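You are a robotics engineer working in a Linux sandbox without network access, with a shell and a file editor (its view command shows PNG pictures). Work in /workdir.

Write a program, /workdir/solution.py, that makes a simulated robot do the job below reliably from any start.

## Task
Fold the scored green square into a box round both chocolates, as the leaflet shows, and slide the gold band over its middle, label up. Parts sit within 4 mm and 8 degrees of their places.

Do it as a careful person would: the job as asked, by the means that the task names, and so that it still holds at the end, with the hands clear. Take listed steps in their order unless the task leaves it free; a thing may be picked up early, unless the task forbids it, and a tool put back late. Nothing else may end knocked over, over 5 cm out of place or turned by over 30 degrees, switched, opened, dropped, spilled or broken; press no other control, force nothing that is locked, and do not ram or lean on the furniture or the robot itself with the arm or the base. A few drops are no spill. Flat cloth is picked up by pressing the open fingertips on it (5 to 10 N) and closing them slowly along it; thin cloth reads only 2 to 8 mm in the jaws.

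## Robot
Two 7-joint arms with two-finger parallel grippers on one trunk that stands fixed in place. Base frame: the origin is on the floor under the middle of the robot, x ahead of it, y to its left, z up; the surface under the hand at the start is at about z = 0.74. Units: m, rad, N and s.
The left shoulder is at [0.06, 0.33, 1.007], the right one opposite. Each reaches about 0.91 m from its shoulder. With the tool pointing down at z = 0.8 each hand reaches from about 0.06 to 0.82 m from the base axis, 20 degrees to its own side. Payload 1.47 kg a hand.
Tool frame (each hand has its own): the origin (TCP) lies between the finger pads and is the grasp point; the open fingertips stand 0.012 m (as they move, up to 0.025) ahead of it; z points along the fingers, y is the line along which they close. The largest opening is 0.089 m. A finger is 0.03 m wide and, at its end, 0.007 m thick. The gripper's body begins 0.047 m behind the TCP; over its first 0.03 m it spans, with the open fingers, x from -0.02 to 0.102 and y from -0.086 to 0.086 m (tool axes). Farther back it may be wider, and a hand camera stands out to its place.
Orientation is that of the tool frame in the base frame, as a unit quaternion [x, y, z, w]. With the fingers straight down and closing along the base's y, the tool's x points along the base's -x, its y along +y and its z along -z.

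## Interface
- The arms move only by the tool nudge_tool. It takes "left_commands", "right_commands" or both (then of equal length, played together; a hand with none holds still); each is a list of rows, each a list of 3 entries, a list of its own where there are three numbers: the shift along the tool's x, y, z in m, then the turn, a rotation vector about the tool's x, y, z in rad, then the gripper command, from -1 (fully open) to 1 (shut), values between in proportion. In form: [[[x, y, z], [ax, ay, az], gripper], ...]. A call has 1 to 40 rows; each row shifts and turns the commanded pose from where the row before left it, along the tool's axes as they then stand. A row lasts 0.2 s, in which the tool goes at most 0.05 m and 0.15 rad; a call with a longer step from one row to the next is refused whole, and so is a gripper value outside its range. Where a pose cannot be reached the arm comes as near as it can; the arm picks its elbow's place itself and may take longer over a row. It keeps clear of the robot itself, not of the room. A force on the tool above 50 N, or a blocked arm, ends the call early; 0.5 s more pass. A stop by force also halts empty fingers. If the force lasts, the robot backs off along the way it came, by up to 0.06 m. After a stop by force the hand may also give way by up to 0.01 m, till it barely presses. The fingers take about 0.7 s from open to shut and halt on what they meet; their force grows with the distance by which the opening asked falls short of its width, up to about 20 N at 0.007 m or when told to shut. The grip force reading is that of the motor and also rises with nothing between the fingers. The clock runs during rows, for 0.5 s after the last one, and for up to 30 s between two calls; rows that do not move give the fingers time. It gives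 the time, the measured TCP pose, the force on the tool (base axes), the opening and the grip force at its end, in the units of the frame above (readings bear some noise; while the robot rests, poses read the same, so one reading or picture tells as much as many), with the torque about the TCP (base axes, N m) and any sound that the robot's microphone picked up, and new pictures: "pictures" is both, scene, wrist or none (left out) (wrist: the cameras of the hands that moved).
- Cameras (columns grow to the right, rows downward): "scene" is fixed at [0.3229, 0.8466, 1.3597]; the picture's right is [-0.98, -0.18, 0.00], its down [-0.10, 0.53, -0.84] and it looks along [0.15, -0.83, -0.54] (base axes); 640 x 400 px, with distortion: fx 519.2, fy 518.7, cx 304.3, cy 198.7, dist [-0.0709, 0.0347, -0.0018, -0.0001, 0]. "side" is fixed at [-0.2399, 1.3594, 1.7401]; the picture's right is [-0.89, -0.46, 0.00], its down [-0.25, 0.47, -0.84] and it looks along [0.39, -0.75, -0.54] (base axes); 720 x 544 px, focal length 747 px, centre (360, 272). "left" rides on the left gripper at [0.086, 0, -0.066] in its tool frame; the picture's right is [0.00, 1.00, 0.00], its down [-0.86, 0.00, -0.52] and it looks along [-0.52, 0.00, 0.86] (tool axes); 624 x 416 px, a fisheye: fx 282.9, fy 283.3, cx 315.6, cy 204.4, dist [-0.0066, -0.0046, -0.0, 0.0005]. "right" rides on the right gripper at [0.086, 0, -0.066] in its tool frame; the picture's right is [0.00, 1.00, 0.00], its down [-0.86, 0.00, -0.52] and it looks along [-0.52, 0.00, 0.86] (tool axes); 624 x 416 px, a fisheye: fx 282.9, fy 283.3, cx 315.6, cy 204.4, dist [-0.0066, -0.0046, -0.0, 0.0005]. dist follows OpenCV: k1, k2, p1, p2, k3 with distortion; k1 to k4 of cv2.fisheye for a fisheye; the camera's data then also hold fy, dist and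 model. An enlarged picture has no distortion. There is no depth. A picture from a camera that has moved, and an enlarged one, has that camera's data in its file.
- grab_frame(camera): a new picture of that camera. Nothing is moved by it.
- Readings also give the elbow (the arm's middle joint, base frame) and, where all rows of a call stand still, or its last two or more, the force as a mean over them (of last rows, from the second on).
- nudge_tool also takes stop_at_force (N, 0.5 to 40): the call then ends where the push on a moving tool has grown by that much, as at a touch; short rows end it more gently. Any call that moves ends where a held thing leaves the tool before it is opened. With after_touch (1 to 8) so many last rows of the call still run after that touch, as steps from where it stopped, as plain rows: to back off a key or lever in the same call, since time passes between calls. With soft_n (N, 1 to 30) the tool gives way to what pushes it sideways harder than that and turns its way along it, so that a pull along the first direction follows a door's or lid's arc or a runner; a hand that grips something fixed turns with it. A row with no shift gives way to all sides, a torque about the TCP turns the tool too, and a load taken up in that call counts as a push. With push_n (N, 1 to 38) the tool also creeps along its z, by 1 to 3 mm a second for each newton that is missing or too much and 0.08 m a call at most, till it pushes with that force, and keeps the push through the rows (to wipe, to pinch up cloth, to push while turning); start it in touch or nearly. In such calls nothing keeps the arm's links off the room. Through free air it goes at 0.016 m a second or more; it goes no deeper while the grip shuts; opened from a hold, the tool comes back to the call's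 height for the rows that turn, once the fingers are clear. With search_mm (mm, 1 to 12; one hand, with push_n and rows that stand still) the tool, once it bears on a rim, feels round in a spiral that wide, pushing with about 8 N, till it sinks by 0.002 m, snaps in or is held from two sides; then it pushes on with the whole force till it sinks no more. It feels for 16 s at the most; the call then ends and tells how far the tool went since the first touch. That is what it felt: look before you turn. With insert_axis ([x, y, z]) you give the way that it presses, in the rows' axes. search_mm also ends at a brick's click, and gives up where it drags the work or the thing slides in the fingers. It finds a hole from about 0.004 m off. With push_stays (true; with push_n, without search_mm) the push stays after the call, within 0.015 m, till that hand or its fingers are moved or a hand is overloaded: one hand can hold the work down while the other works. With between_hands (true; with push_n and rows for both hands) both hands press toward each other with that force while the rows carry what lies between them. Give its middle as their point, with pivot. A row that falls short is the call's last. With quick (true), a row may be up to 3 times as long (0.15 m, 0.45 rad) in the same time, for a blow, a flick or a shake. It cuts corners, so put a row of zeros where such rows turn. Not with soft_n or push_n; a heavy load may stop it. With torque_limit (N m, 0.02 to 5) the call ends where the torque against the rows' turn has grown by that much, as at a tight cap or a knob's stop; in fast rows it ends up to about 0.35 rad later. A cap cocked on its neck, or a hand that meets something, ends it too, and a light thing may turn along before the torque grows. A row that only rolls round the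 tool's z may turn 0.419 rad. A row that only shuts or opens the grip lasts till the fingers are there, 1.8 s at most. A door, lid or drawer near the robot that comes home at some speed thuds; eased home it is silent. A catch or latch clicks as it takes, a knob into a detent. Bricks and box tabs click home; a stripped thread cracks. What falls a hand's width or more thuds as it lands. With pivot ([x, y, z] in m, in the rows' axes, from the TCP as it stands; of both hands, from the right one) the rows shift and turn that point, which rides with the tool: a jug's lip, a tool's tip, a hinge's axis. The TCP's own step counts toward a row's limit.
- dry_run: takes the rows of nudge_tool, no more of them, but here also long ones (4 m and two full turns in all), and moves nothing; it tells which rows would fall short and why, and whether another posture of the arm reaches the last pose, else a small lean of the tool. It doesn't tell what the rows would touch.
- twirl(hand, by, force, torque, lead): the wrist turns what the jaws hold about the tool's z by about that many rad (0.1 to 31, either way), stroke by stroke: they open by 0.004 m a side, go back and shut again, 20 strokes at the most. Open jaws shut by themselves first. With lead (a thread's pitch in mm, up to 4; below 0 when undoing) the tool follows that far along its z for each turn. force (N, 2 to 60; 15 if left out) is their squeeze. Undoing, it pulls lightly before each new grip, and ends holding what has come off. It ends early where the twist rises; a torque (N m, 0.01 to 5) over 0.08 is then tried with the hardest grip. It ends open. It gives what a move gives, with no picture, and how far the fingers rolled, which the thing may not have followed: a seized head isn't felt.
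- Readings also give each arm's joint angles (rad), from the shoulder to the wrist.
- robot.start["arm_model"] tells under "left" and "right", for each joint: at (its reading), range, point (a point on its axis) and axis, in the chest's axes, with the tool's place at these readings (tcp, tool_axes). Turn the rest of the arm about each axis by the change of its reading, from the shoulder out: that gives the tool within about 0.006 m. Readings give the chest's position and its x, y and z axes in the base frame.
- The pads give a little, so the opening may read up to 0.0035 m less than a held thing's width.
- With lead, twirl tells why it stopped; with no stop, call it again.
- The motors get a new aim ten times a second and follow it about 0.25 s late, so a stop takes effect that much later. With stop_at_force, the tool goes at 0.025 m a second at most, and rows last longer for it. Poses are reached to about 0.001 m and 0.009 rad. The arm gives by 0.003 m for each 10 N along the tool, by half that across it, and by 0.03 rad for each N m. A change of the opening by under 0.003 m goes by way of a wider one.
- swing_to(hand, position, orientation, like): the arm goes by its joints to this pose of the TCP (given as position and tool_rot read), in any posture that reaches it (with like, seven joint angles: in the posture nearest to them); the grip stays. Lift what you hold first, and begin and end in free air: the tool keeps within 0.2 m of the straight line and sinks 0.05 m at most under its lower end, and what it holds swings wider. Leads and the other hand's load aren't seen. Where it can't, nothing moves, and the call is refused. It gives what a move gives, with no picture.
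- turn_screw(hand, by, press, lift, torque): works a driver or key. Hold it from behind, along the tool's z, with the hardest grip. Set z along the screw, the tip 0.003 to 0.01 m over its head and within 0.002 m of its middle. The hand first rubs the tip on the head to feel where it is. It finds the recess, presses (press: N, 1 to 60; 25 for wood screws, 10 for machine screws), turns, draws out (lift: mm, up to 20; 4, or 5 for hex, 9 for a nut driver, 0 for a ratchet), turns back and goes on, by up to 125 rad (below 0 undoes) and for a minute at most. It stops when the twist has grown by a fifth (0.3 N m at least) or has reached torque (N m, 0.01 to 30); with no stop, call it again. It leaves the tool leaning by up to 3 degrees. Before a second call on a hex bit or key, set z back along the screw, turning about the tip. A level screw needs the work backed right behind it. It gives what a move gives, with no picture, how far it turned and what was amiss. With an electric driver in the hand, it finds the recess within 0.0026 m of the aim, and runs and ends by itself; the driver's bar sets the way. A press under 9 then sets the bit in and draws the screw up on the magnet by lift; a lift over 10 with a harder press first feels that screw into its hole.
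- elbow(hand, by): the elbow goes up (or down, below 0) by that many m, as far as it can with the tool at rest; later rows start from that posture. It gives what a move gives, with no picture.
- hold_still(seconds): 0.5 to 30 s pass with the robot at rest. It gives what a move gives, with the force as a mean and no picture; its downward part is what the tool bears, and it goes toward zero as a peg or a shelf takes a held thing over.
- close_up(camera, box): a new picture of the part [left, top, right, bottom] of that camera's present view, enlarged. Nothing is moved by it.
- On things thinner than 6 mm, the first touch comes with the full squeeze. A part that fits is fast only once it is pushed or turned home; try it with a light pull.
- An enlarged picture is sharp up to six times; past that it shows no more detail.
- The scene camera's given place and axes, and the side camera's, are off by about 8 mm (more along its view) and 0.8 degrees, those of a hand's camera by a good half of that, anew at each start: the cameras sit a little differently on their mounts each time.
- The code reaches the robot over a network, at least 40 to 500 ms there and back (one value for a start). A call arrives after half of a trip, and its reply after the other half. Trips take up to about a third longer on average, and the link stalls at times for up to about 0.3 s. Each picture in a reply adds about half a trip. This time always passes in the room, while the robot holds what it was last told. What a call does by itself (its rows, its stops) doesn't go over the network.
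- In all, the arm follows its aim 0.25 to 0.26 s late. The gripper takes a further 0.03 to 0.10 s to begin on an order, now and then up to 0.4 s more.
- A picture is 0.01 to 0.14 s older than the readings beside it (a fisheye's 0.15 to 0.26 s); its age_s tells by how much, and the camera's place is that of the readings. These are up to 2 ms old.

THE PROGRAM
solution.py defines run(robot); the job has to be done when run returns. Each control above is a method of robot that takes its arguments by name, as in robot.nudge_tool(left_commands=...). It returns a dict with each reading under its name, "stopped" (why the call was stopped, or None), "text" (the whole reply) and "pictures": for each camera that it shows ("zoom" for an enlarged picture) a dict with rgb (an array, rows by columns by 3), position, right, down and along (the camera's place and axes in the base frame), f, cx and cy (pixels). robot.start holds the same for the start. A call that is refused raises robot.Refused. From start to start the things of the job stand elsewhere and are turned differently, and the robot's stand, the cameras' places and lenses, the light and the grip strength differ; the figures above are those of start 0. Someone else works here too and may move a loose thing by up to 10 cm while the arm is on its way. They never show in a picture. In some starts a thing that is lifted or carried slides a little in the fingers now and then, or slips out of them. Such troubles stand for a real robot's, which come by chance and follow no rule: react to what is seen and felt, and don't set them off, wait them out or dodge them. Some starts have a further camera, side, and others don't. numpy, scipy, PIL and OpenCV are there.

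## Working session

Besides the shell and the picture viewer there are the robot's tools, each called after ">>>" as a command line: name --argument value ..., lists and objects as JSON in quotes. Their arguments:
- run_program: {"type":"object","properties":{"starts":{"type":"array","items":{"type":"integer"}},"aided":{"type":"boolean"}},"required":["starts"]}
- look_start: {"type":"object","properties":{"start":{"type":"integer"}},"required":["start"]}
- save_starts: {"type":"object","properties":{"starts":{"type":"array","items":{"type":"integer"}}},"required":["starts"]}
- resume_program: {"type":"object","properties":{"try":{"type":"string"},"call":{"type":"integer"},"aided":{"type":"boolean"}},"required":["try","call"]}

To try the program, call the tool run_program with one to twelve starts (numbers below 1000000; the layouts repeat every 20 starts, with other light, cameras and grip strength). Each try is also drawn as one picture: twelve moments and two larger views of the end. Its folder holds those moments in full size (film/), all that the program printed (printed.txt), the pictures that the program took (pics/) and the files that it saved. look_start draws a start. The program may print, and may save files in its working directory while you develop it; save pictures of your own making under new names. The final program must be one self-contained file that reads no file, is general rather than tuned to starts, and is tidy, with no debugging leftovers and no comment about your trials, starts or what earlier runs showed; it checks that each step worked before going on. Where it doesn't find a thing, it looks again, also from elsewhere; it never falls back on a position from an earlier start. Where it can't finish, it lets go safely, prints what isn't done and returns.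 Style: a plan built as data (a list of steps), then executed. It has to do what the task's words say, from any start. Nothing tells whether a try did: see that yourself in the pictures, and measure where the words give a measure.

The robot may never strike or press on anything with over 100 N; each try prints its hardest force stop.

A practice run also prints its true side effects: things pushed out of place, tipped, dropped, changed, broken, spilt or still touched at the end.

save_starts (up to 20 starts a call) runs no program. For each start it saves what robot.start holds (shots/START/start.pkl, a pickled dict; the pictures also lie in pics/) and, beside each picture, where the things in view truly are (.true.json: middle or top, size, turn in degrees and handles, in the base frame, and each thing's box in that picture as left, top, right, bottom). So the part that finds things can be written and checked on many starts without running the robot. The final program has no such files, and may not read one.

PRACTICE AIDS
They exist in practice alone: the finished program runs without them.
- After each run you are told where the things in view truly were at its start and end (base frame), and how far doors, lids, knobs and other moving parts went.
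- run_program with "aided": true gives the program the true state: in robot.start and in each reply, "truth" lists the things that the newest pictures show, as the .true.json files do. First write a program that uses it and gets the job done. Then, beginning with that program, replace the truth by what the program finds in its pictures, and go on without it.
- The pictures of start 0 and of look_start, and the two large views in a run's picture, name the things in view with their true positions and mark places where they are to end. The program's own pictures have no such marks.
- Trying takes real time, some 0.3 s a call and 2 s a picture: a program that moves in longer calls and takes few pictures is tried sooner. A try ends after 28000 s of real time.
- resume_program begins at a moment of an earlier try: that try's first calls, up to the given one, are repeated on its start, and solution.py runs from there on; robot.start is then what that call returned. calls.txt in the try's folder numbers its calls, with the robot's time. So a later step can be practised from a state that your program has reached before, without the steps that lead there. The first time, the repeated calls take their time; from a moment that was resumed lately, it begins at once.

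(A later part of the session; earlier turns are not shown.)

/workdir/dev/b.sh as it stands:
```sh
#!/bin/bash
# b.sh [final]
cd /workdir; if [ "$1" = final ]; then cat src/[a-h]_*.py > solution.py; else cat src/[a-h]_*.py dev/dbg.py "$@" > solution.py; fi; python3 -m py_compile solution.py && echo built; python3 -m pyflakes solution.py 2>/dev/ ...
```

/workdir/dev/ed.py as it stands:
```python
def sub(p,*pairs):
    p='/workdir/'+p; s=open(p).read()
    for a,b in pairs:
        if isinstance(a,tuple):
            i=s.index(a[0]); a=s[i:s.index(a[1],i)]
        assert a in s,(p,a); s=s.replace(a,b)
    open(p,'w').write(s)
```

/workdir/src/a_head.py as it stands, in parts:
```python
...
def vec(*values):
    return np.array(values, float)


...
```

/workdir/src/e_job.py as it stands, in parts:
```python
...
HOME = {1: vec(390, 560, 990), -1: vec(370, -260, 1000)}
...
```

```bash
cd /workdir; cat src/e_job.py src/h_plan.py
```

```text
# ---------------------------------------------------------------- the job

SPOT = (415, 305, 100)
HOME = {1: vec(390, 560, 990), -1: vec(370, -260, 1000)}
LOOKOUTS = {-1: [(vec(420, -250, 1000), 12), (vec(440, -120, 990), 31), (vec(440, 20, 990), 31)],
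            1: [(HOME[1], 31), (vec(440, 270, 990), 31)]}
CALIBRATION_LOOKS = [(0, 52, 0, 240), (45, 30, 0, 320), (20, 10, 50, 200), (20, 10, -50, 200), (0, 40, 0, 190)]
CAMERA, GAZE = vec(86, 0, -66), vec(-sin(20), 0, cos(20))
CHOCOLATE_LEAN, CHOCOLATE_PLACE = 36, 21.5
TRIES = 3


def own_side(s, toward_robot=0):
    """The level direction from the work toward a hand's own side."""
    return heading(SPOT[2] + s * toward_robot) * s


def resting(s):
    return lean(own_side(s, 10), LOOKOUTS[s][0][1])


def in_the_way(point, card, margin):
    """Whether a thing lies where the card will be drawn along, or where the hands will work on it."""
    x, y, _ = Frame(*SPOT).local(point)
    path = np.linalg.norm(np.linspace(card[:2], SPOT[:2], 20) - point[:2], axis=1)
    return (np.hypot(x, y) < 140 + margin or (abs(x) < 185 + margin and abs(y) < 50 + margin)
            or path.min() < min(100 + margin, path[0] - 10))


class Job:
    """What is known of the things, and the moves that the plan is made of."""

    def __init__(self, robot):
        self.arms, self.eyes = Arms(robot), Eyes()
        self.folds = dict(zip(HINGES, FLAT))
        self.card = self.band = None
        self.loose, self.photos = [], []
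        self.packed, self.clamping = set(), set()
        self.settled = dict.fromkeys(SIDES)

    # ------------------------------------------------------------ getting about

    def frame(self, s):
        """The card's axes, turned so that this side's hand is toward +x."""
        return Frame(*self.card[:3], s)

    def rise(self, s, height=170):
        place = self.arms.aim[s].place
        return Way(vec(*place[:2], max(place[2], TABLE + height)))

    def leave_work(self, s):
        """Rise, and if the hand is over the work, go to its own side."""
        arms, spot = self.arms, Frame(*SPOT, s)
        place = self.rise(s).place
        if np.linalg.norm(place[:2] - SPOT[:2]) < 150:
            arms.move(s, self.rise(s, 110), Way(spot(190, 0, place[2] - TABLE)), step=45)
        if not arms.move(s, self.rise(s), step=45) and arms.pose(s)[0][2] < TABLE + 110:
            raise Amiss(f'the {HAND[s]} hand cannot rise')

    def settle(self, s, place, tool, posture='down'):
        """Leave the work, and go by the joints to a pose."""
        arms = self.arms
        if self.settled[s] is arms.aim[s] and np.allclose(arms.aim[s].place, place, atol=10) and arms.aim[s].tool.approx_equal(tool, 0.05):
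            return
        self.leave_work(s)
        try:
            arms.swing(s, place, tool, posture)
        except arms.robot.Refused:
            if -s not in self.clamping:
                self.leave_work(-s)
            arms.move(s, Way((place + HOME[s]) / 2), step=45)
            arms.swing(s, place, tool, posture)
        self.settled[s] = arms.aim[s]

    def go_home(self, s):
        self.settle(s, HOME[s], resting(s))

    def stand_by(self, s, posture='reach in'):
        """Wait beside the work, in the posture for what comes next."""
        spot = Frame(*SPOT, s)
        tool = {'reach in': lean(spot.x, 45), 'end': lean(spot.x, 10, True), 'side': lean(-spot.y, 20, True)}[posture]
        self.settle(s, spot(190, 0, 170), tool, posture)

    # ------------------------------------------------------------ looking

    def gaze(self, s, point, tool, distance):
        self.arms.travel(s, at(point, tool, CAMERA + GAZE * distance), step=45)
        return self.arms.photo(s)

    def go_and_gaze(self, s, point, tool, distance, posture='down'):
        place = at(point, tool, CAMERA + GAZE * distance).place
        self.settle(s, vec(*place[:2], max(place[2], TABLE + 170)), tool, posture)
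        return self.gaze(s, point, tool, distance)

    def look_round(self, shift, sides=(-1, 1)):
        for s in sides[::-1]:
            self.go_home(s)
        self.photos = []
        for s in sides:
            for place, tilt in LOOKOUTS[s]:
                self.arms.travel(s, Way(place + vec(shift, 0, 0), lean(own_side(s, 10), tilt), 0), step=45)
                self.photos.append(self.arms.photo(s))
            self.go_home(s)

    def look(self, *sides, expect=None, screen=(), photos=()):
        """Measure the card. Folds that are expected to have changed are measured freely."""
        expect = expect or {}
        photos = [*photos, *map(self.arms.photo, sides)]
        choices = [list((self.folds | expect).values())] + [list(self.folds.values())] * bool(expect)
        spread = [12 if hinge in expect else 3 for hinge in HINGES]

        def track(place):
            return self.eyes.track_card(photos, [vec(*place[:4], *folds) for folds in choices], spread, screen)
        card = track(self.card)
        if card is None or np.any(np.abs(card[:3] - self.card[:3]) > (6, 6, 4)):
            place = self.eyes.search_card(photos, choices[0], self.card[2] + vec(0, 30, -30, 60, -60, 90))
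            card = card if place is None else track(place)
        if card is None:
            raise Amiss('the card is not where it was, or not in the shape it should have')
        self.card = card
        return photos

    def fold_of(self, *hinge):
        return self.card[INDEX[hinge]]

    def find_card(self):
        for shift in (0, -70, 50):
            self.look_round(shift)
            yaws = range(10, 190, 30) if self.card is None else self.card[2] + vec(0, 30, -30, 60, -60)
            card = self.eyes.search_card(self.photos, list(self.folds.values()), yaws)
            if card is not None:
                self.card = card
                return
        raise Amiss('the green square is not in sight')

    def get_ready(self):
        self.find_card()

    def calibrate(self, s):
        middle = vec(*self.card[:2], TABLE)
        first, *rest = [(s, middle, lean(own_side(s, around), tilt) * turn(UP, roll), distance)
                        for around, tilt, roll, distance in CALIBRATION_LOOKS]
        self.arms.jaws(s, 0)
        photos = [self.go_and_gaze(*first, 'reach in')] + [self.gaze(*look) for look in rest]
        self.go_home(s)
        card = self.eyes.calibrate(photos, self.card)
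        if card is None:
            raise Amiss(f'the {HAND[s]} camera\'s pictures of the green square do not agree')
        self.card = card

    def find_loose_things(self):
        for shift in (None, 0, -70, 50):
            if shift is not None:
                self.look_round(shift)
            self.band = self.eyes.search_band(self.photos)
            found = self.eyes.search_chocolates(self.photos, self.band)
            self.packed |= {s for s in SIDES for place in found if self.in_its_end(place, s)}
            self.loose = [place for place in found if not any(self.in_its_end(place, s) for s in SIDES)][:2 - len(self.packed)]
            if self.band is not None and len(self.loose) + len(self.packed) == 2:
                return
        raise Amiss('the gold band is not in sight' if self.band is None else 'a chocolate is not in sight')

    def in_box(self, place):
        x, y, _ = self.frame(1).local(place)
        return abs(x) < 45 and abs(y) < 32

    def in_its_end(self, place, s):
        return np.linalg.norm(self.frame(s).local(place)[:2] - (CHOCOLATE_PLACE, 0)) < 6

    # ------------------------------------------------------------ chocolates

    def clearance(self, place, out):
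        """How far open fingers round a chocolate, leaning toward out, stay from the other things."""
        others = [other for other in self.loose if np.linalg.norm(other - place) > 25] + band_parts(self.band)
        offsets = (np.array(others) - place) @ np.array([out, np.cross(UP, out)]).T
        gaps = np.abs([offsets[:, 0] - 13, np.abs(offsets[:, 1]) - 37]).T - (32, 7)
        return np.linalg.norm(gaps.clip(0), axis=1).min() - 20

    def grasp_chocolate(self, s, place):
        """Pick up the chocolate that was seen at this place; give where it sits in the hand."""
        arms, part = self.arms, vec(-6, 0, finger_reach(38) + 1)
        wish = (45 if s > 0 else 65) if place[0] > 560 else 20
        around = max(range(wish - 45, wish + 31, 15), key=lambda a: min(self.clearance(place, own_side(s, a)), 8) - abs(a - wish) / 20)
        tool = lean(self.frame(s).x if self.in_box(place) else own_side(s, around), CHOCOLATE_LEAN)
        arms.jaws(s, 46 if self.in_box(place) else 62)
        photos = [self.go_and_gaze(s, place, tool, 230)]
        place, agree = self.eyes.track_chocolate(photos, place)
        if agree < 0.7:
            raise Amiss('the chocolate is no longer where it was seen')
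        arms.travel(s, at(place + UP * 60, tool, part), at(place + UP * 32, tool, part), step=20)
        place, agree = self.eyes.track_chocolate(photos + [arms.photo(s)], place)
        if agree < 0.75:
            raise Amiss('the chocolate moved while the hand came down')
        place[2] = np.clip(place[2], TABLE + 9, TABLE + 15)
        if not arms.move(s, at(place + UP * 24, tool, part), at(place, tool, part), step=2, stop_at_force=4):
            if arms.where(s, part)[2] > place[2] + 6:
                raise Amiss('the fingers met something on the way down to the chocolate')
            arms.move(s, arms.by(s, UP * 2))
        arms.move(s, Way(width=46, rows=2))
        if not arms.squeeze(s, 38.5, 6, 33):
            raise Amiss('the fingers missed the chocolate')
        arms.travel(s, arms.by(s, UP * 65), step=20)
        return part

    def chocolate_in_hand(self, s, part):
        """Look how the chocolate sits in the fingers; give that, and the photo."""
        photo = self.arms.photo(s)
        place, agree = self.eyes.track_chocolate([photo], self.arms.where(s, part), (5, 5, 2))
        if agree < 0.6 or not self.arms.holds(s, 33):
            raise Amiss('the chocolate slipped out of the fingers')
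        tcp, tool = self.arms.pose(s)
        return tool.inv().apply(place - tcp) * (1, 0, 1), photo

    def set_down(self, s, *ways, width):
        """Lower what is held till it lands, and let go."""
        self.arms.move(s, *ways, step=1.5, stop_at_force=3)
        self.arms.jaws(s, width, wait=3)

    def free_place(self, near, margin):
        others = [other for other in self.loose + band_parts(self.band) if np.linalg.norm((other - near)[:2]) > 30]
        places = [vec(x, y, TABLE) for x in range(350, 540, 20) for y in range(-200, 120, 20)]
        places = [place for place in places if not in_the_way(place, self.card, margin + 15)
                  and np.linalg.norm(place[:2] - self.card[:2]) > 125 + margin
                  and all(np.linalg.norm((place - other)[:2]) > 65 + margin for other in others)]
        if not places:
            raise Amiss('there is no free place on the table')
        return min(places, key=lambda place: np.linalg.norm(place[:2] - (430, 30)))

    def move_chocolate_aside(self, index):
        s = 1 if self.loose[index][1] > 150 else -1
        goal = self.free_place(self.loose[index], 20) + UP * 9
        self.go_home(-s)
        part = self.grasp_chocolate(s, self.loose[index])
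        tool = lean(own_side(s, 20), CHOCOLATE_LEAN)
        self.arms.travel(s, at(goal + UP * 65, tool, part))
        part, _ = self.chocolate_in_hand(s, part)
        self.arms.travel(s, at(goal + UP * 14, tool, part), step=15)
        self.set_down(s, at(goal, tool, part), width=55)
        self.loose[index] = self.arms.where(s, part)
        self.go_home(s)

    def clear_work_place(self):
        for index, place in enumerate(self.loose):
            if in_the_way(place, self.card, 20):
                self.move_chocolate_aside(index)
        if any(in_the_way(part, self.card, 35) for part in band_parts(self.band)):
            self.carry_band(self.free_place(self.band[:3], 40), own_side(-1))
            self.go_home(-1)

    def pack_chocolate(self, s):
        """Each hand lays one chocolate into its own end of the box, the left hand the one nearer to it."""
        if s in self.packed:
            return
        def nearest():
            return min(range(len(self.loose)), key=lambda i: -s * self.loose[i][1])
        if np.linalg.norm(self.loose[nearest()][:2] - SHOULDER[s]) > 740:
            self.move_chocolate_aside(nearest())
        index = nearest()
        self.go_home(-s)
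        self.stand_by(s)
        self.look(s)
        part = self.grasp_chocolate(s, self.loose[index])
        card = self.frame(s)
        self.arms.travel(s, at(card(130, 0, 80), lean(card.x, CHOCOLATE_LEAN), part),
                         at(card(75, 0, 85), lean(card.x, CHOCOLATE_LEAN), part))
        part, photo = self.chocolate_in_hand(s, part)
        self.look(photos=[photo])
        card = self.frame(s)
        tool = lean(card.x, CHOCOLATE_LEAN)
        self.arms.travel(s, *[at(card(x, 0, z), tool, part) for x, z in ((45, 75), (32, 45), (CHOCOLATE_PLACE, 22))], step=8)
        self.set_down(s, at(card(CHOCOLATE_PLACE, 0, 10), tool, part), width=43)
        self.arms.travel(s, at(card(26, 0, 24), tool, part), at(card(75, 0, 110), tool, part), step=10)
        photos = self.look(s)
        place, agree = self.eyes.track_chocolate(photos, self.frame(s)(CHOCOLATE_PLACE, 0, 10), (5, 5, 1))
        if agree < 0.6 or not self.in_its_end(place, s):
            raise Amiss('the chocolate does not lie in its end of the box')
        self.packed.add(s)
        del self.loose[index]


# ---------------------------------------------------------------- the plan

Step = namedtuple('Step', 'name action arguments remedy')
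PLAN = [
    Step('find the green square', Job.get_ready, (), Job.carry_on),
    Step('true the right camera', Job.calibrate, (-1,), Job.start_afresh),
    Step('true the left camera', Job.calibrate, (1,), Job.start_afresh),
    Step('find the chocolates and the band', Job.find_loose_things, (), Job.start_afresh),
    Step('clear the work place', Job.clear_work_place, (), Job.start_afresh),
    Step('bring the card to the work place', Job.bring_card, (), Job.start_afresh),
    Step('fold the left tabs', Job.fold_tabs, (1,), Job.start_afresh),
    Step('fold the right tabs', Job.fold_tabs, (-1,), Job.start_afresh),
    Step('raise the right short wall', Job.raise_end_wall, (-1,), Job.start_afresh),
    Step('raise the left short wall', Job.raise_end_wall, (1,), Job.start_afresh),
    Step('raise the far long wall', Job.raise_side_wall, (1,), Job.start_afresh),
    Step('raise the near long wall', Job.raise_side_wall, (-1,), Job.start_afresh),
    Step('lay in the first chocolate', Job.pack_chocolate, (-1,), Job.start_afresh),
    Step('lay in the second chocolate', Job.pack_chocolate, (1,), Job.start_afresh),
    Step('fold in the left short point', Job.close_left_end, (), Job.start_afresh),
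    Step('fold in the right short point', Job.close_right_end, (), Job.free_right_hand),
    Step('fold over the long points', Job.fold_long_points, (), Job.free_right_hand),
    Step('slide the band on', Job.slide_band, (), Job.find_band_again),
    Step('let go of the box', Job.free_the_box, (), Job.free_right_hand),
    Step('square the ends and check the box', Job.finish, (), Job.carry_on),
]


def attempt(job, step):
    """Do a step, with its remedy before each new try; tell whether it worked."""
    for number in range(TRIES + 1):
        try:
            if number:
                step.remedy(job)
            step.action(job, *step.arguments)
            return True
        except (Amiss, job.arms.robot.Refused) as trouble:
            print(f'{step.name}: {trouble}')
    return False


def run(robot):
    job = Job(robot)
    for number, step in enumerate(PLAN):
        if not attempt(job, step):
            for s in (-1, 1):
                try:
                    job.let_go(s)
                except (Amiss, robot.Refused) as trouble:
                    print(f'letting go: {trouble}')
            print('Not done:', '; '.join(rest.name for rest in PLAN[number:]))
            return
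    print('The box is folded round both chocolates, with the band on its middle.')
```

```bash
cd /workdir; cat src/f_fold.py src/g_close.py
```

```text
    # ------------------------------------------------------------ raising the walls

    def card_is_off(self, distance, angle):
        return np.linalg.norm(self.card[:2] - SPOT[:2]) > distance or abs(self.card[2] - SPOT[2]) > angle

    def bring_card(self):
        """Draw the card to the work place under two fingertips; it follows them with some slip."""
        arms, width, slip = self.arms, 56, 0.22
        tips = vec(0, 0, finger_reach(width))
        if self.folds == dict(zip(HINGES, FLAT)):
            self.card[2] = nearest_half_turn(self.card[2], SPOT[2])
        if not self.card_is_off(8, 3):
            return
        self.go_home(-1)
        self.settle(1, self.frame(1)(0, 0, 200), lean(heading(self.card[2] - 90), 0, True))
        arms.travel(1, at(self.frame(1)(0, 0, 90), arms.aim[1].tool, tips, width))
        for _ in range(16):
            self.look(1)
            if not self.card_is_off(8, 3):
                return
            shift, swivel = vec(*(SPOT[:2] - self.card[:2]), 0), np.clip(SPOT[2] - self.card[2], -30, 30)
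            swivel *= np.linalg.norm(shift) < 110
            shift /= max(1, np.linalg.norm(shift) / 45)
            start = self.frame(1).origin - shift * slip
            tool = lean(heading(self.card[2] - 90 - swivel * slip), 0, True)
            arms.travel(1, at(start + UP * 30, tool, tips, width), at(start + UP * 12, tool, tips))
            arms.move(1, at(start - UP * 0.5, tool, tips), step=3, stop_at_force=8)
            arms.press({1: -UP}, 6)
            arms.move(1, Way(arms.aim[1].place + shift * (1 + 2 * slip), turn(UP, swivel * (1 + 2 * slip)) * tool), step=6, swivel=0.05)
            arms.move(1, Way(arms.aim[1].place + UP * 3, width=width + 6))
            arms.travel(1, arms.by(1, UP * 85))
        raise Amiss('the card does not follow the fingers')

    def pin(self, s, x, y, tilt, worker_posture):
        """One hand pins the card's base down, while the other gets ready to fold."""
        arms = self.arms
        self.stand_by(s)
        self.look(s)
        if self.card_is_off(20, 10):
            self.bring_card()
            self.stand_by(-s, worker_posture)
            self.stand_by(s)
            self.look(s)
        self.stand_by(-s, worker_posture)
        card = self.frame(s)
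        tool = lean(card.x, tilt)
        arms.travel(s, at(card(x + 30, y, 90), tool, FINGER_CORNER, 0), at(card(x, y, 40), tool, FINGER_CORNER),
                    at(card(x, y, 8), tool, FINGER_CORNER))
        arms.move(s, at(card(x, y, -0.3), tool, FINGER_CORNER), step=3)
        pressed = arms.press({s: -UP}, 5)
        self.look(s)
        if not pressed or np.linalg.norm(self.frame(s).local(arms.where(s, FINGER_CORNER)) - (x, y, 0)) > 6:
            raise Amiss('the finger does not pin the card where it should')

    def fold_till(self, s, stroke, hinge, least, expect):
        """Repeat a stroke till the pinning hand's camera shows that the fold has taken."""
        for _ in range(TRIES):
            stroke()
            self.look(-s, expect=expect)
            if self.fold_of(*hinge) >= least:
                self.folds |= expect
                return
        raise Amiss(f'the {hinge[0]} does not stay up')

    def unpin(self, s):
        self.arms.travel(s, self.arms.by(s, UP * 25), self.arms.by(s, UP * 90 + self.frame(s).x * 40), step=15)

    def tab_stroke(self, s, k):
        """One open finger slides under the tab and lays it well over, since it springs back."""
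        card, tilt = self.frame(s), 6 if k > 0 else 20
        tool = turn(np.cross(UP, card.y * k), tilt) * lean(card.x, 0, True)
        part = vec(0, OPEN / 2 * np.sign(tool.apply([0, 1, 0]) @ card.y * k), finger_reach(OPEN))
        low = 2 + 7 * sin(tilt)

        def tip(out, z, rows=1):
            return at(card(62, k * (30.4 + out), z), tool, part, OPEN, rows)
        self.arms.jaws(s, OPEN)
        self.arms.travel(s, tip(28, 50), tip(26, low))
        self.arms.move(s, tip(19.5 - tilt / 20, low), tip(17, 7.5), tip(14, 11.5), tip(9, 14), step=2)
        self.arms.move(s, *[tip(15 * cos(a), 2 + 15 * sin(a)) for a in range(70, 131, 15)], pause(12), step=3)
        self.arms.travel(s, tip(-8, 22), tip(0, 50), step=10)

    def wall_stroke(self, s, kind):
        """The shut fingers lift a flap by its point, then push its wall well over."""
        card = self.frame(s)
        out, edge, reach, over = (card.x, 45, 53.5, 98) if kind == 'end' else (-card.y, 32, 65, 140)

        def tip(far, z, tilt):
            aside = np.clip(18 - far, 0, 30) * (kind == 'side')
            return at(card(aside, 0, z) + out * (edge + far), lean(out, tilt, True), FINGER_CORNER, 0)
        self.arms.travel(s, tip(reach + 25, 70, 12), tip(reach + 8, 8.5, 12))
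        self.arms.move(s, tip(reach - 1, 8.5, 12), tip(reach - 5, 15, 20), tip(reach - 12, 23, 25), step=3)
        arc = [tip(0.5 + 21 * cos(a), 0.8 + 21 * sin(a), 25) for a in np.linspace(85, over, 5)]
        self.arms.move(s, tip(20, 22, 25), *arc, pause(12), step=4)
        self.arms.travel(s, tip(5, 23, 25), tip(35, 26, 25), tip(48, 50, 16), tip(50, 90, 10), step=15)

    def fold_tabs(self, s):
        self.pin(-s, 24, 0, 53, 'end')
        for k in SIDES:
            hinge = ('tab', s, k * s)
            self.fold_till(s, lambda: self.tab_stroke(s, k), hinge, 55, {hinge: 70})
        self.unpin(-s)

    def raise_end_wall(self, s):
        self.pin(-s, *((4, 0, 45) if self.folds['end wall', -s] > 30 else (24, 0, 53)), 'end')
        self.fold_till(s, lambda: self.wall_stroke(s, 'end'), ('end wall', s), 35, {('end wall', s): 50})
        self.unpin(-s)

    def raise_side_wall(self, s):
        self.pin(-s, 12, -16, 42, 'side')
        expect = {('side wall', -s): 72, ('side point', -s): 3}
        expect |= {('end wall', end): 39 for end in SIDES} | {('tab', end, -s): 81 for end in SIDES}
        self.fold_till(s, lambda: self.wall_stroke(s, 'side'), ('side wall', -s), 60, expect)
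        self.unpin(-s)
        self.stand_by(s)

    # ------------------------------------------------------------ closing the box
    # Nothing holds the walls but the band, so from here on one hand clamps the long walls.

    def poker(self, s):
        """Waypoints for the lower corner of the shut fingers, on the box's centre line."""
        card = self.frame(s)
        return lambda x, z, tilt: at(card(x, 0, z), lean(card.x, tilt), FINGER_CORNER, 0)

    def crease_end_point(self, s, overfold):
        """Push the end wall up, lay its point on the chocolate and draw it back, which folds it further."""
        arms, tip = self.arms, self.poker(s)
        arms.travel(s, tip(125, 70, 35), tip(118, 3, 35))
        arms.travel(s, tip(72.5, 3, 35), tip(72, 17, 38), tip(69, 30, 40), tip(59, 34, 42), step=5)
        arms.move(s, *[tip(50 + 19 * cos(a), 27.2 + 19 * sin(a), 42) for a in (135, 150, 165, 180, 192)], step=3)
        arms.press({s: -UP}, 2)
        arms.move(s, arms.by(s, self.frame(s).x * overfold), step=2)
        arms.press({s: -UP}, 2)
        arms.wait(6)

    def leave_end_point(self, s):
        tip = self.poker(s)
        self.arms.travel(s, tip(27, 45, 42), tip(35, 65, 42), step=6)
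        self.arms.travel(s, tip(110, 90, 45))

    def clamp(self, s, force, sidle):
        """Grip both long walls at this hand's end. Where they still gape, take in one and then the other."""
        arms, card = self.arms, self.frame(s)

        def tips(x, y, z, yaw=0):
            return at(card(x, y, z), turn(UP, yaw) * lean(card.x, 52), vec(0, 0, finger_reach(64)))
        arms.jaws(s, OPEN)
        arms.travel(s, tips(110, 0, 90), *([tips(70, 7, 28, 14), tips(58, 7, 17, 14)] if sidle else [tips(62, 0, 34)]))
        arms.travel(s, *[tips(45, 7, 16, 14), tips(45, -7, 16, 14), tips(34, -7, 16)] * sidle, tips(33, 0, 19),
                    step=5, swivel=0.06, stop_at_force=12)
        arms.move(s, Way(width=68, rows=3))
        if not arms.squeeze(s, 64.5, force, 62) or arms.width(s) > 67.5:
            raise Amiss('the fingers do not hold the long walls')
        self.clamping.add(s)

    def unclamp(self, s):
        out = self.frame(s).x
        self.clamping.discard(s)
        self.arms.move(s, Way(width=OPEN, rows=5))
        self.arms.travel(s, self.arms.by(s, out * 30 + UP * 20), self.arms.by(s, out * 90 + UP * 70), step=15)

    def close_left_end(self):
        """The left hand folds its end in and holds it there, till the long walls pinch it."""
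        arms = self.arms
        for s in SIDES:
            self.stand_by(s)
        self.look(1, -1)
        tip = self.poker(-1)
        arms.travel(-1, tip(60, 80, 54), tip(27, 30, 54))
        arms.move(-1, tip(26, 21, 54), step=3, stop_at_force=5)
        arms.press({-1: -UP}, 5)
        self.look(-1)
        self.crease_end_point(1, 5.5)
        arms.move(1, arms.by(1, UP * 2), arms.by(1, UP * 2 - self.frame(1).x * 11), step=2)
        arms.press({1: -UP}, 4)
        arms.travel(-1, tip(32, 40, 54), tip(80, 85, 52))
        folded = {('end wall', 1): 95, ('end point', 1): 97, ('tab', 1, 1): 90, ('tab', 1, -1): 90}
        self.look(-1, expect=folded)
        self.clamp(-1, 8.5, sidle=True)
        self.leave_end_point(1)
        folded |= {('end point', 1): 65} | {('side wall', k): 91.5 for k in SIDES} | {('tab', -1, k): 90 for k in SIDES}
        self.folds['end point', 1] = 65
        self.look(1, -1, expect=folded)
        if self.fold_of('end wall', 1) < 88 or min(self.fold_of('side wall', k) for k in SIDES) < 85:
            raise Amiss('the long walls do not hold the left end in')
        self.folds |= folded

    def close_right_end(self):
        """The left hand takes the clamp over, lightly, so that the right end can still be pushed in."""
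        arms = self.arms
        if 1 not in self.clamping:
            self.clamp(1, 6, sidle=False)
        if -1 in self.clamping:
            self.unclamp(-1)
        self.look(-1)
        self.crease_end_point(-1, 1)
        self.leave_end_point(-1)
        tip, folded = self.poker(-1), {('end wall', -1): 95}
        self.folds |= {('end point', -1): 65, ('end wall', -1): 83}
        arms.travel(-1, tip(110, 7, 35))
        arms.travel(-1, tip(73, 7, 35), step=5)
        for force in (5, 7, 9, 11):
            arms.press({-1: -self.frame(-1).x}, force)
            self.look(1, -1, expect=folded)
            if self.fold_of('end wall', -1) > 93:
                break
        arms.jaws(1, arms.aim[1].width - 3.2, wait=3)
        arms.travel(-1, tip(110, 20, 35), tip(110, 90, 45))
        self.look(1, -1, expect=folded)
        if self.fold_of('end wall', -1) < 88:
            arms.jaws(1, arms.aim[1].width + 3.2, wait=3)
            raise Amiss('the right end does not stay in')
        self.folds |= folded

    def fold_long_points(self):
        """One finger lays the first point down and the other brings the second over it; both then press."""
        arms, card = self.arms, self.frame(-1)

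        def fingers(first, second, z, rows=1):
            part = vec(FINGER_CORNER[0], 0, finger_reach(second - first))
            return at(card(15, (first + second) / 2, z), lean(card.x, 55), part, second - first, rows)
        arms.jaws(-1, 85)
        arms.travel(-1, fingers(-42, 43, 95), fingers(-42, 43, 47))
        arms.travel(-1, fingers(-28, 57, 48), fingers(-18, 67, 45), fingers(-12, 73, 41), fingers(-10, 75, 39), step=4)
        arms.move(-1, fingers(-10, 21, 39, 12), pause(3))
        arms.move(-1, fingers(-10, 21, 28.5), step=2, stop_at_force=12)
        arms.press({-1: -UP}, 8)
        arms.wait(10)
        arms.travel(-1, fingers(-10, 21, 45), step=3)
        arms.travel(-1, fingers(-10, 21, 80), at(card(110, 0, 90), lean(card.x, 45), FINGER_CORNER))
        folded = {('side point', 1): 55, ('side point', -1): 47}
        photos = self.look(1, -1, expect=folded)
        if np.mean([self.eyes.bare_share(photo, self.frame(-photo.side)(CHOCOLATE_PLACE, 0, 10)) for photo in photos]) > 0.2:
            raise Amiss('the long points do not stay over the chocolates')
        self.folds |= folded

    # ------------------------------------------------------------ the band

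    def see_band(self, photos):
        band, agree = self.eyes.track_band(photos, self.band)
        if agree < 0.75:
            raise Amiss('the band is no longer where it was seen, label up')
        self.band = band

    def carry_band(self, goal, out):
        """Take the band from above and stand it at the goal, with its hole along out."""
        arms, part = self.arms, vec(0, 0, finger_reach(BAND_SIZE[1]) - 6)
        side = nearest_half_turn(self.band[3], 260)
        tilt = np.interp(self.band[0], [450, 520], [0, 30]) * max(cos(side - 190), 0)

        def over_band():
            return lean(heading(nearest_half_turn(self.band[3], side)), tilt)
        arms.jaws(-1, OPEN)
        photos = [self.go_and_gaze(-1, self.band[:3], over_band(), 230)]
        self.see_band(photos)
        tool = over_band()
        arms.travel(-1, at(self.band[:3] + UP * 70, tool, part), at(self.band[:3] + UP * 45, tool, part), step=20)
        self.see_band(photos + [arms.photo(-1)])
        arms.travel(-1, at(self.band[:3], over_band(), part), step=3, stop_at_force=5)
        if not arms.squeeze(-1, BAND_SIZE[1], 14, 67):
            raise Amiss('the fingers missed the band')
        tool = lean(out, tilt)
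        arms.travel(-1, arms.by(-1, UP * 60), step=20)
        arms.travel(-1, at(goal + out * 15 + UP * 80, tool, part), at(goal + UP * 32, tool, part), step=20)
        if not arms.holds(-1, 67):
            raise Amiss('the band slipped out of the fingers')
        self.set_down(-1, at(goal + UP * (BAND_SIZE[2] / 2 - 1), tool, part), width=OPEN)
        self.band = vec(*arms.where(-1, part), np.degrees(np.arctan2(out[1], out[0])), 0, 0)
        arms.travel(-1, arms.by(-1, UP * 50))

    def band_on_box(self):
        """Measure the band where the box shows through it; give its middle in the right hand's axes of the box."""
        def shape(state):
            faces = band_shape(state)
            return faces[:-1] + [(panel, 0) for panel, _ in card_shape(self.card)] + [faces[0], faces[-1]]
        photos = self.look(1, -1, screen=band_shape(self.band))
        band, agree = self.eyes.track_band(photos, self.band, (4, 4, 1, 4, 1, 1), shape)
        if agree < 0.6:
            raise Amiss('the band is not round the box, label up')
        self.band = band
        return self.frame(-1).local(band[:3])

    def grip_band(self):
        """Take the standing band by its sides, leaning away from the box; give how it sits in the hand."""
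        arms, part = self.arms, vec(0, 0, finger_reach(BAND_SIZE[1]))
        out = heading(nearest_half_turn(self.band[3], self.card[2] + 180))
        middle, tool = self.band[:3] + out * 2 + UP * 0.7, lean(out, 55)
        arms.travel(-1, at(middle + out * 50 + UP * 42, tool, part, OPEN))
        arms.travel(-1, at(middle, tool, part), step=5, stop_at_force=8)
        if not arms.squeeze(-1, BAND_SIZE[1], 17, 67):
            raise Amiss('the fingers missed the band')
        place, tool = arms.pose(-1)
        return tool.inv().apply(self.band[:3] - place) * (1, 0, 1)

    def slide_band(self):
        """Lift the box a little and pass the band over it, skewed at first so that it meets one point at a time."""
        arms, card = self.arms, self.frame(-1)
        if np.linalg.norm(card.local(self.band[:3])[:2] - (135, 0)) > 25 or abs(nearest_half_turn(self.band[3] - self.card[2], 0)) > 15:
            self.carry_band(card(135, 0, 0), card.x)
        self.stand_by(-1)
        photos = [self.gaze(-1, self.band[:3], lean(card.x, tilt), 210) for tilt in (20, 55)]
        self.see_band(photos)
        part = self.grip_band()
        arms.travel(-1, arms.by(-1, UP * 8), step=4)
        arms.travel(-1, at(card(90, 0, 26), lean(card.x, 55), part), step=15)
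        photos = self.look(1, -1)
        self.band = vec(*arms.where(-1, part), self.card[2], 0, 0)
        band, agree = self.eyes.track_band(photos[1:], self.band, (2, 2, 1, 1, 3, 0))
        if agree < 0.7 or not arms.holds(-1, 67):
            raise Amiss('the band slipped in the fingers')
        place, tool = arms.pose(-1)
        part, card = tool.inv().apply(band[:3] - place) * (1, 0, 1), self.frame(-1)
        level = band_turn(vec(0, 0, 0, band[3], 0, 0)) * band_turn(band).inv() if abs(band[4]) > 4 else Rot.identity()

        def along(x, lift=0):
            tool = turn(UP, np.interp(x, [20, 35], [0, -7])) * level * lean(card.x, 55)
            return at(card(x, 0, BAND_SIZE[2] / 2 + lift), tool, part)
        arms.travel(-1, along(68, 8), along(66, 2), step=10)
        arms.press({-1: -UP}, 2)
        lift = arms.aim[-1].place[2] - along(66).place[2]
        arms.shift_exactly({1: UP * 2.5}, 0.4)
        self.card[3] = 2.5
        if not all(arms.move(-1, along(x, lift), step=3, slack=25, stop_at_force=20) and arms.force(-1) @ card.x < 28
                   for x in (52, 42, 35, 28, 20, 10, 0)):
            arms.move(-1, along(42, lift), along(135, lift), step=4, slack=25)
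            arms.shift_exactly({1: -UP * 2.5}, 0.4)
            self.card[3] = 0
            raise Amiss('the band catches on the box')
        arms.shift_exactly({1: -UP * 1.8}, 0.4)
        self.card[3] = 1
        self.folds |= {(name, s): angle for name, angle in (('side point', 85), ('end point', 83)) for s in SIDES}
        self.band = vec(*arms.where(-1, part), self.card[2], 0, 0)
        self.centre_band()

    def centre_band(self):
        """With the band in the fingers, bring it to the middle of the box and let it go."""
        for _ in range(TRIES):
            off = self.band_on_box() * (1, 1, 0)
            if np.linalg.norm(off) < 1.2:
                break
            shift = -off @ self.frame(-1).axes
            self.arms.shift_exactly({-1: shift}, 0.5, against=1)
            self.band[:3] += shift
        self.arms.move(-1, Way(width=OPEN, rows=4))
        self.arms.travel(-1, self.arms.by(-1, self.frame(-1).x * 80 + UP * 70), step=15)

    def free_the_box(self):
        for _ in range(TRIES):
            if np.linalg.norm(self.band_on_box()[:2]) < 3:
                self.unclamp(1)
                return
            self.grip_band()
            self.centre_band()
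        raise Amiss('the band does not stay on the middle of the box')

    def square_the_ends(self):
        """Press both end points down, push them home under the long points and ease the walls back upright."""
        arms, tips = self.arms, {s: self.poker(s) for s in SIDES}
        out = {s: self.frame(s).x for s in SIDES}
        arms.move_both({s: [tips[s](70, 80, 42), tips[s](38, 45, 42)] for s in SIDES})
        arms.move_both({s: [tips[s](38, 28.5, 42)] for s in SIDES}, step=4, stop_at_force=8)
        arms.press({s: -UP for s in SIDES}, 2.5)
        arms.move_both({s: [arms.by(s, -out[s] * 4), pause(2)] for s in SIDES}, step=1.5)
        arms.shift_exactly({s: out[s] * 1.5 for s in SIDES}, 0.4)
        arms.move_both({s: [arms.by(s, UP * 12)] for s in SIDES}, step=3)
        arms.move_both({s: [tips[s](110, 90, 45)] for s in SIDES})

    def finish(self):
        self.band_on_box()
        self.square_the_ends()
        self.folds |= {('end wall', s): 92.5 for s in SIDES} | {('end point', s): 85 for s in SIDES}
        off = np.linalg.norm(self.band_on_box()[:2])
        walls = [self.fold_of(kind, s) for kind in ('end wall', 'side wall') for s in SIDES]
        if not all(86 < wall < 96 for wall in walls):
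            raise Amiss('the walls do not stand square')
        if off > 4:
            raise Amiss('the band is off the middle of the box')
        for s in SIDES:
            self.arms.travel(s, self.rise(s), Way(Frame(*SPOT, s)(190, 0, 190)))

    # ------------------------------------------------------------ after a mishap

    def let_go(self, s):
        """Stand down whatever the hand holds, free the box, and draw back."""
        arms = self.arms
        if s in self.clamping:
            self.unclamp(s)
        elif arms.holds(s, 30):
            height = arms.pose(s)[0][2] - TABLE
            if height > 60 and np.linalg.norm(arms.pose(s)[0][:2] - SPOT[:2]) < 170:
                arms.move(s, Way(Frame(*SPOT, s)(190, 0, height)))
            arms.move(s, arms.by(s, -UP * max(height - 40, 0)), step=4, stop_at_force=3)
            self.set_down(s, arms.by(s, UP * (TABLE + 18 - arms.aim[s].place[2])), width=min(arms.width(s) + 15, OPEN))
        place, tool = arms.pose(s)
        if place[2] < TABLE + 110:
            back = -tool.apply(UP)
            arms.move(s, arms.by(s, UP * 8 + back * 25), arms.by(s, UP * 60 + back * 80), step=12)

    def start_afresh(self):
        """Both hands let go, and everything is looked for anew."""
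        for s in SIDES:
            self.let_go(s)
        self.find_card()
        if self.band is not None:
            self.find_loose_things()

    def free_right_hand(self):
        """The left hand keeps the box shut."""
        if self.clamping != {-1}:
            self.let_go(-1)
        else:
            self.let_go(1)

    def find_band_again(self):
        """The left hand keeps the box shut, while the right one looks for the band."""
        self.let_go(-1)
        self.look_round(0, (-1,))
        self.stand_by(-1)
        self.photos.append(self.arms.photo(-1))
        band = self.eyes.search_band(self.photos)
        if band is None:
            raise Amiss('the gold band is not in sight, label up')
        self.band = band

    def carry_on(self):
        """Nothing needs undoing."""
```

```bash
cd /workdir; cat dev/dbg.py dev/sum.py dev/ed.py dev/vt.py
```

```text
# ---- debug wrapper (development only)
import pickle, time, traceback, sys
np.set_printoptions(precision=1, suppress=True, linewidth=200)
LOG, ELB, REC = [], [], []
def log(*a): LOG.append(' '.join(str(x) for x in a))
class Spy:
    def __init__(s, robot): s.robot, s.start, s.Refused, s.n, s.T, s.choc, s.t = robot, robot.start, robot.Refused, 0, {}, [], 0
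    def __getattr__(s, k):
        def f(**kw):
            s.n += 1; r = getattr(s.robot, k)(**kw); s.t = r.get('t', s.t)
            t = r.get('truth')
            if t:
                t = t['things'] if isinstance(t, dict) else t
                s.T.update({x['name'].replace('scored green square ', ''): x for x in t})
                s.choc = [np.array(x['centre']) * 1000 for x in t if 'choc' in x['name']]
            if 'left_elbow' in r and k != 'grab_frame' and k != 'hold_still':
                ELB.append(f"{s.n} {caller()[:30]:30s} " + ' '.join(f"{h[0]} {np.round(np.array(r[h + '_position']) * 1000).astype(int).tolist()} e{np.round(np.array(r[h + '_elbow']) * 1000).astype(int).tolist()} q{np.round(r[h + '_joint angles'], 1).tolist()}" for h in ('left', 'right')).replace(', ', ','))
            if r.get('stopped'): log('    stop', s.n, caller(), r['stopped'][:70])
            return r
        return f
def caller():
    return '<'.join(f.name for f in traceback.extract_stack()[::-1] if f.name not in ('f', 'caller', 'move', 'move_both', 'travel', 'w', '<lambda>', 'wrapped'))[:48]
def true_card(spy, yaw):
    c = spy.T.get('scored green square')
    if not c: return None
    flip = 1 if cos(c['yaw'] - yaw) > 0 else -1
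    E, S = {flip: 'right', -flip: 'left'}, {flip: 'back', -flip: 'front'}
    nm = lambda h: f'{E[h[1]]} {S[h[2]]} tab' if h[0] == 'tab' else (E if h[0][0] == 'e' else S)[h[1]] + ' ' + h[0].split()[1]
    return np.array([c['centre'][0] * 1000, c['centre'][1] * 1000, nearest_half_turn(c['yaw'], yaw), 0] + [spy.T.get(nm(h), {}).get('now', np.nan) for h in HINGES])
def fmt(x): return ' '.join('%3.0f' % v + (' |' if i in (3, 5, 7, 9) else '') for i, v in enumerate(x[4:]))
def hook(cls, name, after):
    old = getattr(cls, name)
    def w(self, *a, **k):
        r = old(self, *a, **k)
        try: after(self, r, *a, **k)
        except Exception as e: log('hook error', name, e)
        return r
    setattr(cls, name, w)
def after_look(j, r, *a, **k):
    t = true_card(SPY, j.card[2]); F = np.round([j.arms.force(s) for s in SIDES]).astype(int).tolist()
    log(f'  {SPY.n:3d} {caller()[11:].replace("look<", "")[:22]:22s} {fmt(j.card)} @{j.card[:3]} F{F}'.replace(', ', ','))
    if t is not None: log(f'      {"true":22s} {fmt(t)} d{j.card[:3] - t[:3]}', 'choc', [j.frame(1).local(c)[:2].round().astype(int).tolist() for c in SPY.choc if j.in_box(c)])
def after_choc(e, r, *a, **k):
    if 'search' in caller(): return
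    log('    choc', r[0], '%.2f' % r[1], 'err', min((r[0] - c for c in SPY.choc), key=np.linalg.norm) if SPY.choc else '')
def after_band(e, r, *a, **k):
    if 'search' in caller(): return
    b = SPY.T.get('gold paper band')
    log('    band', r[0], '%.2f' % r[1], *(('err', r[0][:3] - np.array(b['centre']) * 1000, '%.1f' % nearest_half_turn(r[0][3] - b['yaw'], 0), 'tilt', b['tilt']) if b else ()))
hook(Job, 'look', after_look); hook(Eyes, 'track_chocolate', after_choc); hook(Eyes, 'track_band', after_band)
hook(Arms, 'squeeze', lambda a, r, s, *x: log('    squeeze', s, r, 'ask %.1f w %.1f f %.1f' % (a.aim[s].width, a.width(s), a.grip_force(s))))
hook(Job, 'calibrate', lambda j, r, s: log('    mount', s, j.eyes.mount[s].round(2).tolist(), j.card[:3]))
hook(Job, 'find_loose_things', lambda j, r: log('    loose', j.loose, j.band))
hook(Job, 'band_on_box', lambda j, r: log('    band on box', r))
hook(Arms, 'shift_exactly', lambda a, r, *x, **k: log('    shifted', [a.pose(s)[0] for s in x[0]]))
hook(Arms, 'press', lambda a, r, d, f, *x: r or log('    PRESS short', caller(), f, [a.force(s) for s in d]))
hook(Arms, 'move_both', lambda a, r, w, *x, **k: r or a.reading['stopped'] or log('    SHORT', SPY.n, caller(), [(a.pose(s)[0], a.reading[HAND[s] + '_joint angles']) for s in w], ''))
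def tag(a, r, s): r.call = SPY.n
hook(Arms, 'photo', tag)
def rec(name):
    def after(e, r, photos, *a, **k):
        if caller().count('search') < (2 if 'search' in name else 1):
            REC.append(dict(n=SPY.n, name=name, photos=[(p.call, p.other_hand) for p in photos], args=[x for x in a if not callable(x)], mount=dict(e.mount), r=r, T=dict(SPY.T), choc=SPY.choc))
    hook(Eyes, name, after)
for nm in ('track_card', 'track_chocolate', 'track_band', 'search_card', 'search_chocolates', 'search_band'): rec(nm)
hook(Arms, 'move_both', lambda a, r, w, *x, **k: '<genexpr><slide' in caller() and log('    slide', (a.pose(-1)[0] - a.pose(1)[0]), a.force(-1), 'left', a.pose(1)[0], a.force(1), a.width(1)))
hook(Eyes, 'bare_share', lambda e, r, *a: log('    bare %.2f' % r))
_attempt, _run, _print = attempt, run, print
def print(*a): log('!!', *a); _print(SPY.n, *a)
def attempt(job, step):
    log(f'== {step.name} (call {SPY.n}, {SPY.t:.0f} s)'); return _attempt(job, step)
def run(robot):
    global SPY
    SPY = Spy(robot)
    try: _run(SPY)
    except Exception: log(traceback.format_exc()); raise
    finally:
        open('log.txt', 'w').write('\n'.join(LOG) + '\n'); open('elbows.txt', 'w').write('\n'.join(ELB) + '\n'); pickle.dump(REC, open('rec.pkl', 'wb'))
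import sys,re,glob
for d in sorted(glob.glob(f'/workdir/runs/{sys.argv[1]}_*')):
    print('---',d.split('/')[-1]); L=open(d+'/log.txt').read().split('\n')
    for l in L:
        if re.search(r'!!|SHORT|hook error|Error|band on box|stop \d',l) and 'set_down' not in l: print(l[:170])
    print('\n'.join(l[:150] for l in L if 'finish' in l or 'true ' in l)[-260:])
    R=[]
    for l in open(d+'/elbows.txt'):
        m=re.search(r' r (\[.*?\]) e(\[.*?\]) q(\[.*?\])',l); R.append((eval(m[2])[1],l.split()[0],l.split()[1],m[1],m[2],m[3]))
    print('elbow',*min(R[3:])[1:])
def sub(p,*pairs):
    p='/workdir/'+p; s=open(p).read()
    for a,b in pairs:
        if isinstance(a,tuple):
            i=s.index(a[0]); a=s[i:s.index(a[1],i)]
        assert a in s,(p,a); s=s.replace(a,b)
    open(p,'w').write(s)
import sys,json,time,glob,numpy as np,cv2
from PIL import Image
exec(open('/workdir/src/a_head.py').read()+open('/workdir/src/b_vision.py').read())
np.set_printoptions(precision=1,suppress=True,linewidth=170)
FAR=(vec(0,0,5000),Rot.identity(),0)
def load(f,other=FAR):
    d=json.load(open(f+'.json')); d['rgb']=np.array(Image.open(f+'.png').convert('RGB'))
    p=Photo(1 if f.endswith('left') else -1,d,other); p.rgb=d['rgb']; return p
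def show(v,shape,mount=None):
    d=v.draw(shape,mount); im=np.dstack([(1-v.known)*.5,v.seen*.7,np.zeros_like(d)]); e=cv2.morphologyEx(d,cv2.MORPH_GRADIENT,np.ones((2,2)))>0; im[e]=1,0.3,1
    return cv2.resize((im*255).astype(np.uint8),(400,400),interpolation=cv2.INTER_AREA)
def sheet(ims,cols=4):
    ims=ims+[np.zeros_like(ims[0])]*(-len(ims)%cols); cv2.imwrite('/workdir/dev/m.png',np.vstack([np.hstack(ims[i:i+cols]) for i in range(0,len(ims),cols)]))
exec(open('/workdir/src/d_eyes.py').read())
def pics(run): return sorted(f[:-4] for f in glob.glob(f'/workdir/runs/{run}/pics/*.png') if ('left' in f or 'right' in f) and '/000_' not in f)

import pickle
def bycall(run):
    calls=[int(l.split()[0]) for l in open(f'/workdir/runs/{run}/calls.txt') if 'grab' in l]
    return dict(zip(calls,pics(run)))
def recs(run): return pickle.load(open(f'/workdir/runs/{run}/rec.pkl','rb'))
def replay(run,n,name=None):
    r=[r for r in recs(run) if r['n']==n and (name is None or r['name']==name)][0]; B=bycall(run)
    e=Eyes(); e.mount=r['mount']; return e,[load(B[c],o) for c,o in r['photos']],r
```

```bash
cd /workdir; python3 - <<'E'
import sys; sys.path.insert(0,'dev')
from ed import sub
sub('src/e_job.py',("-1: vec(370, -260, 1000)}","-1: vec(420, -250, 1000)}"),("[(vec(420, -250, 1000), 12)","[(HOME[-1], 12)"))
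E
dev/b.sh
```

```text
built
```

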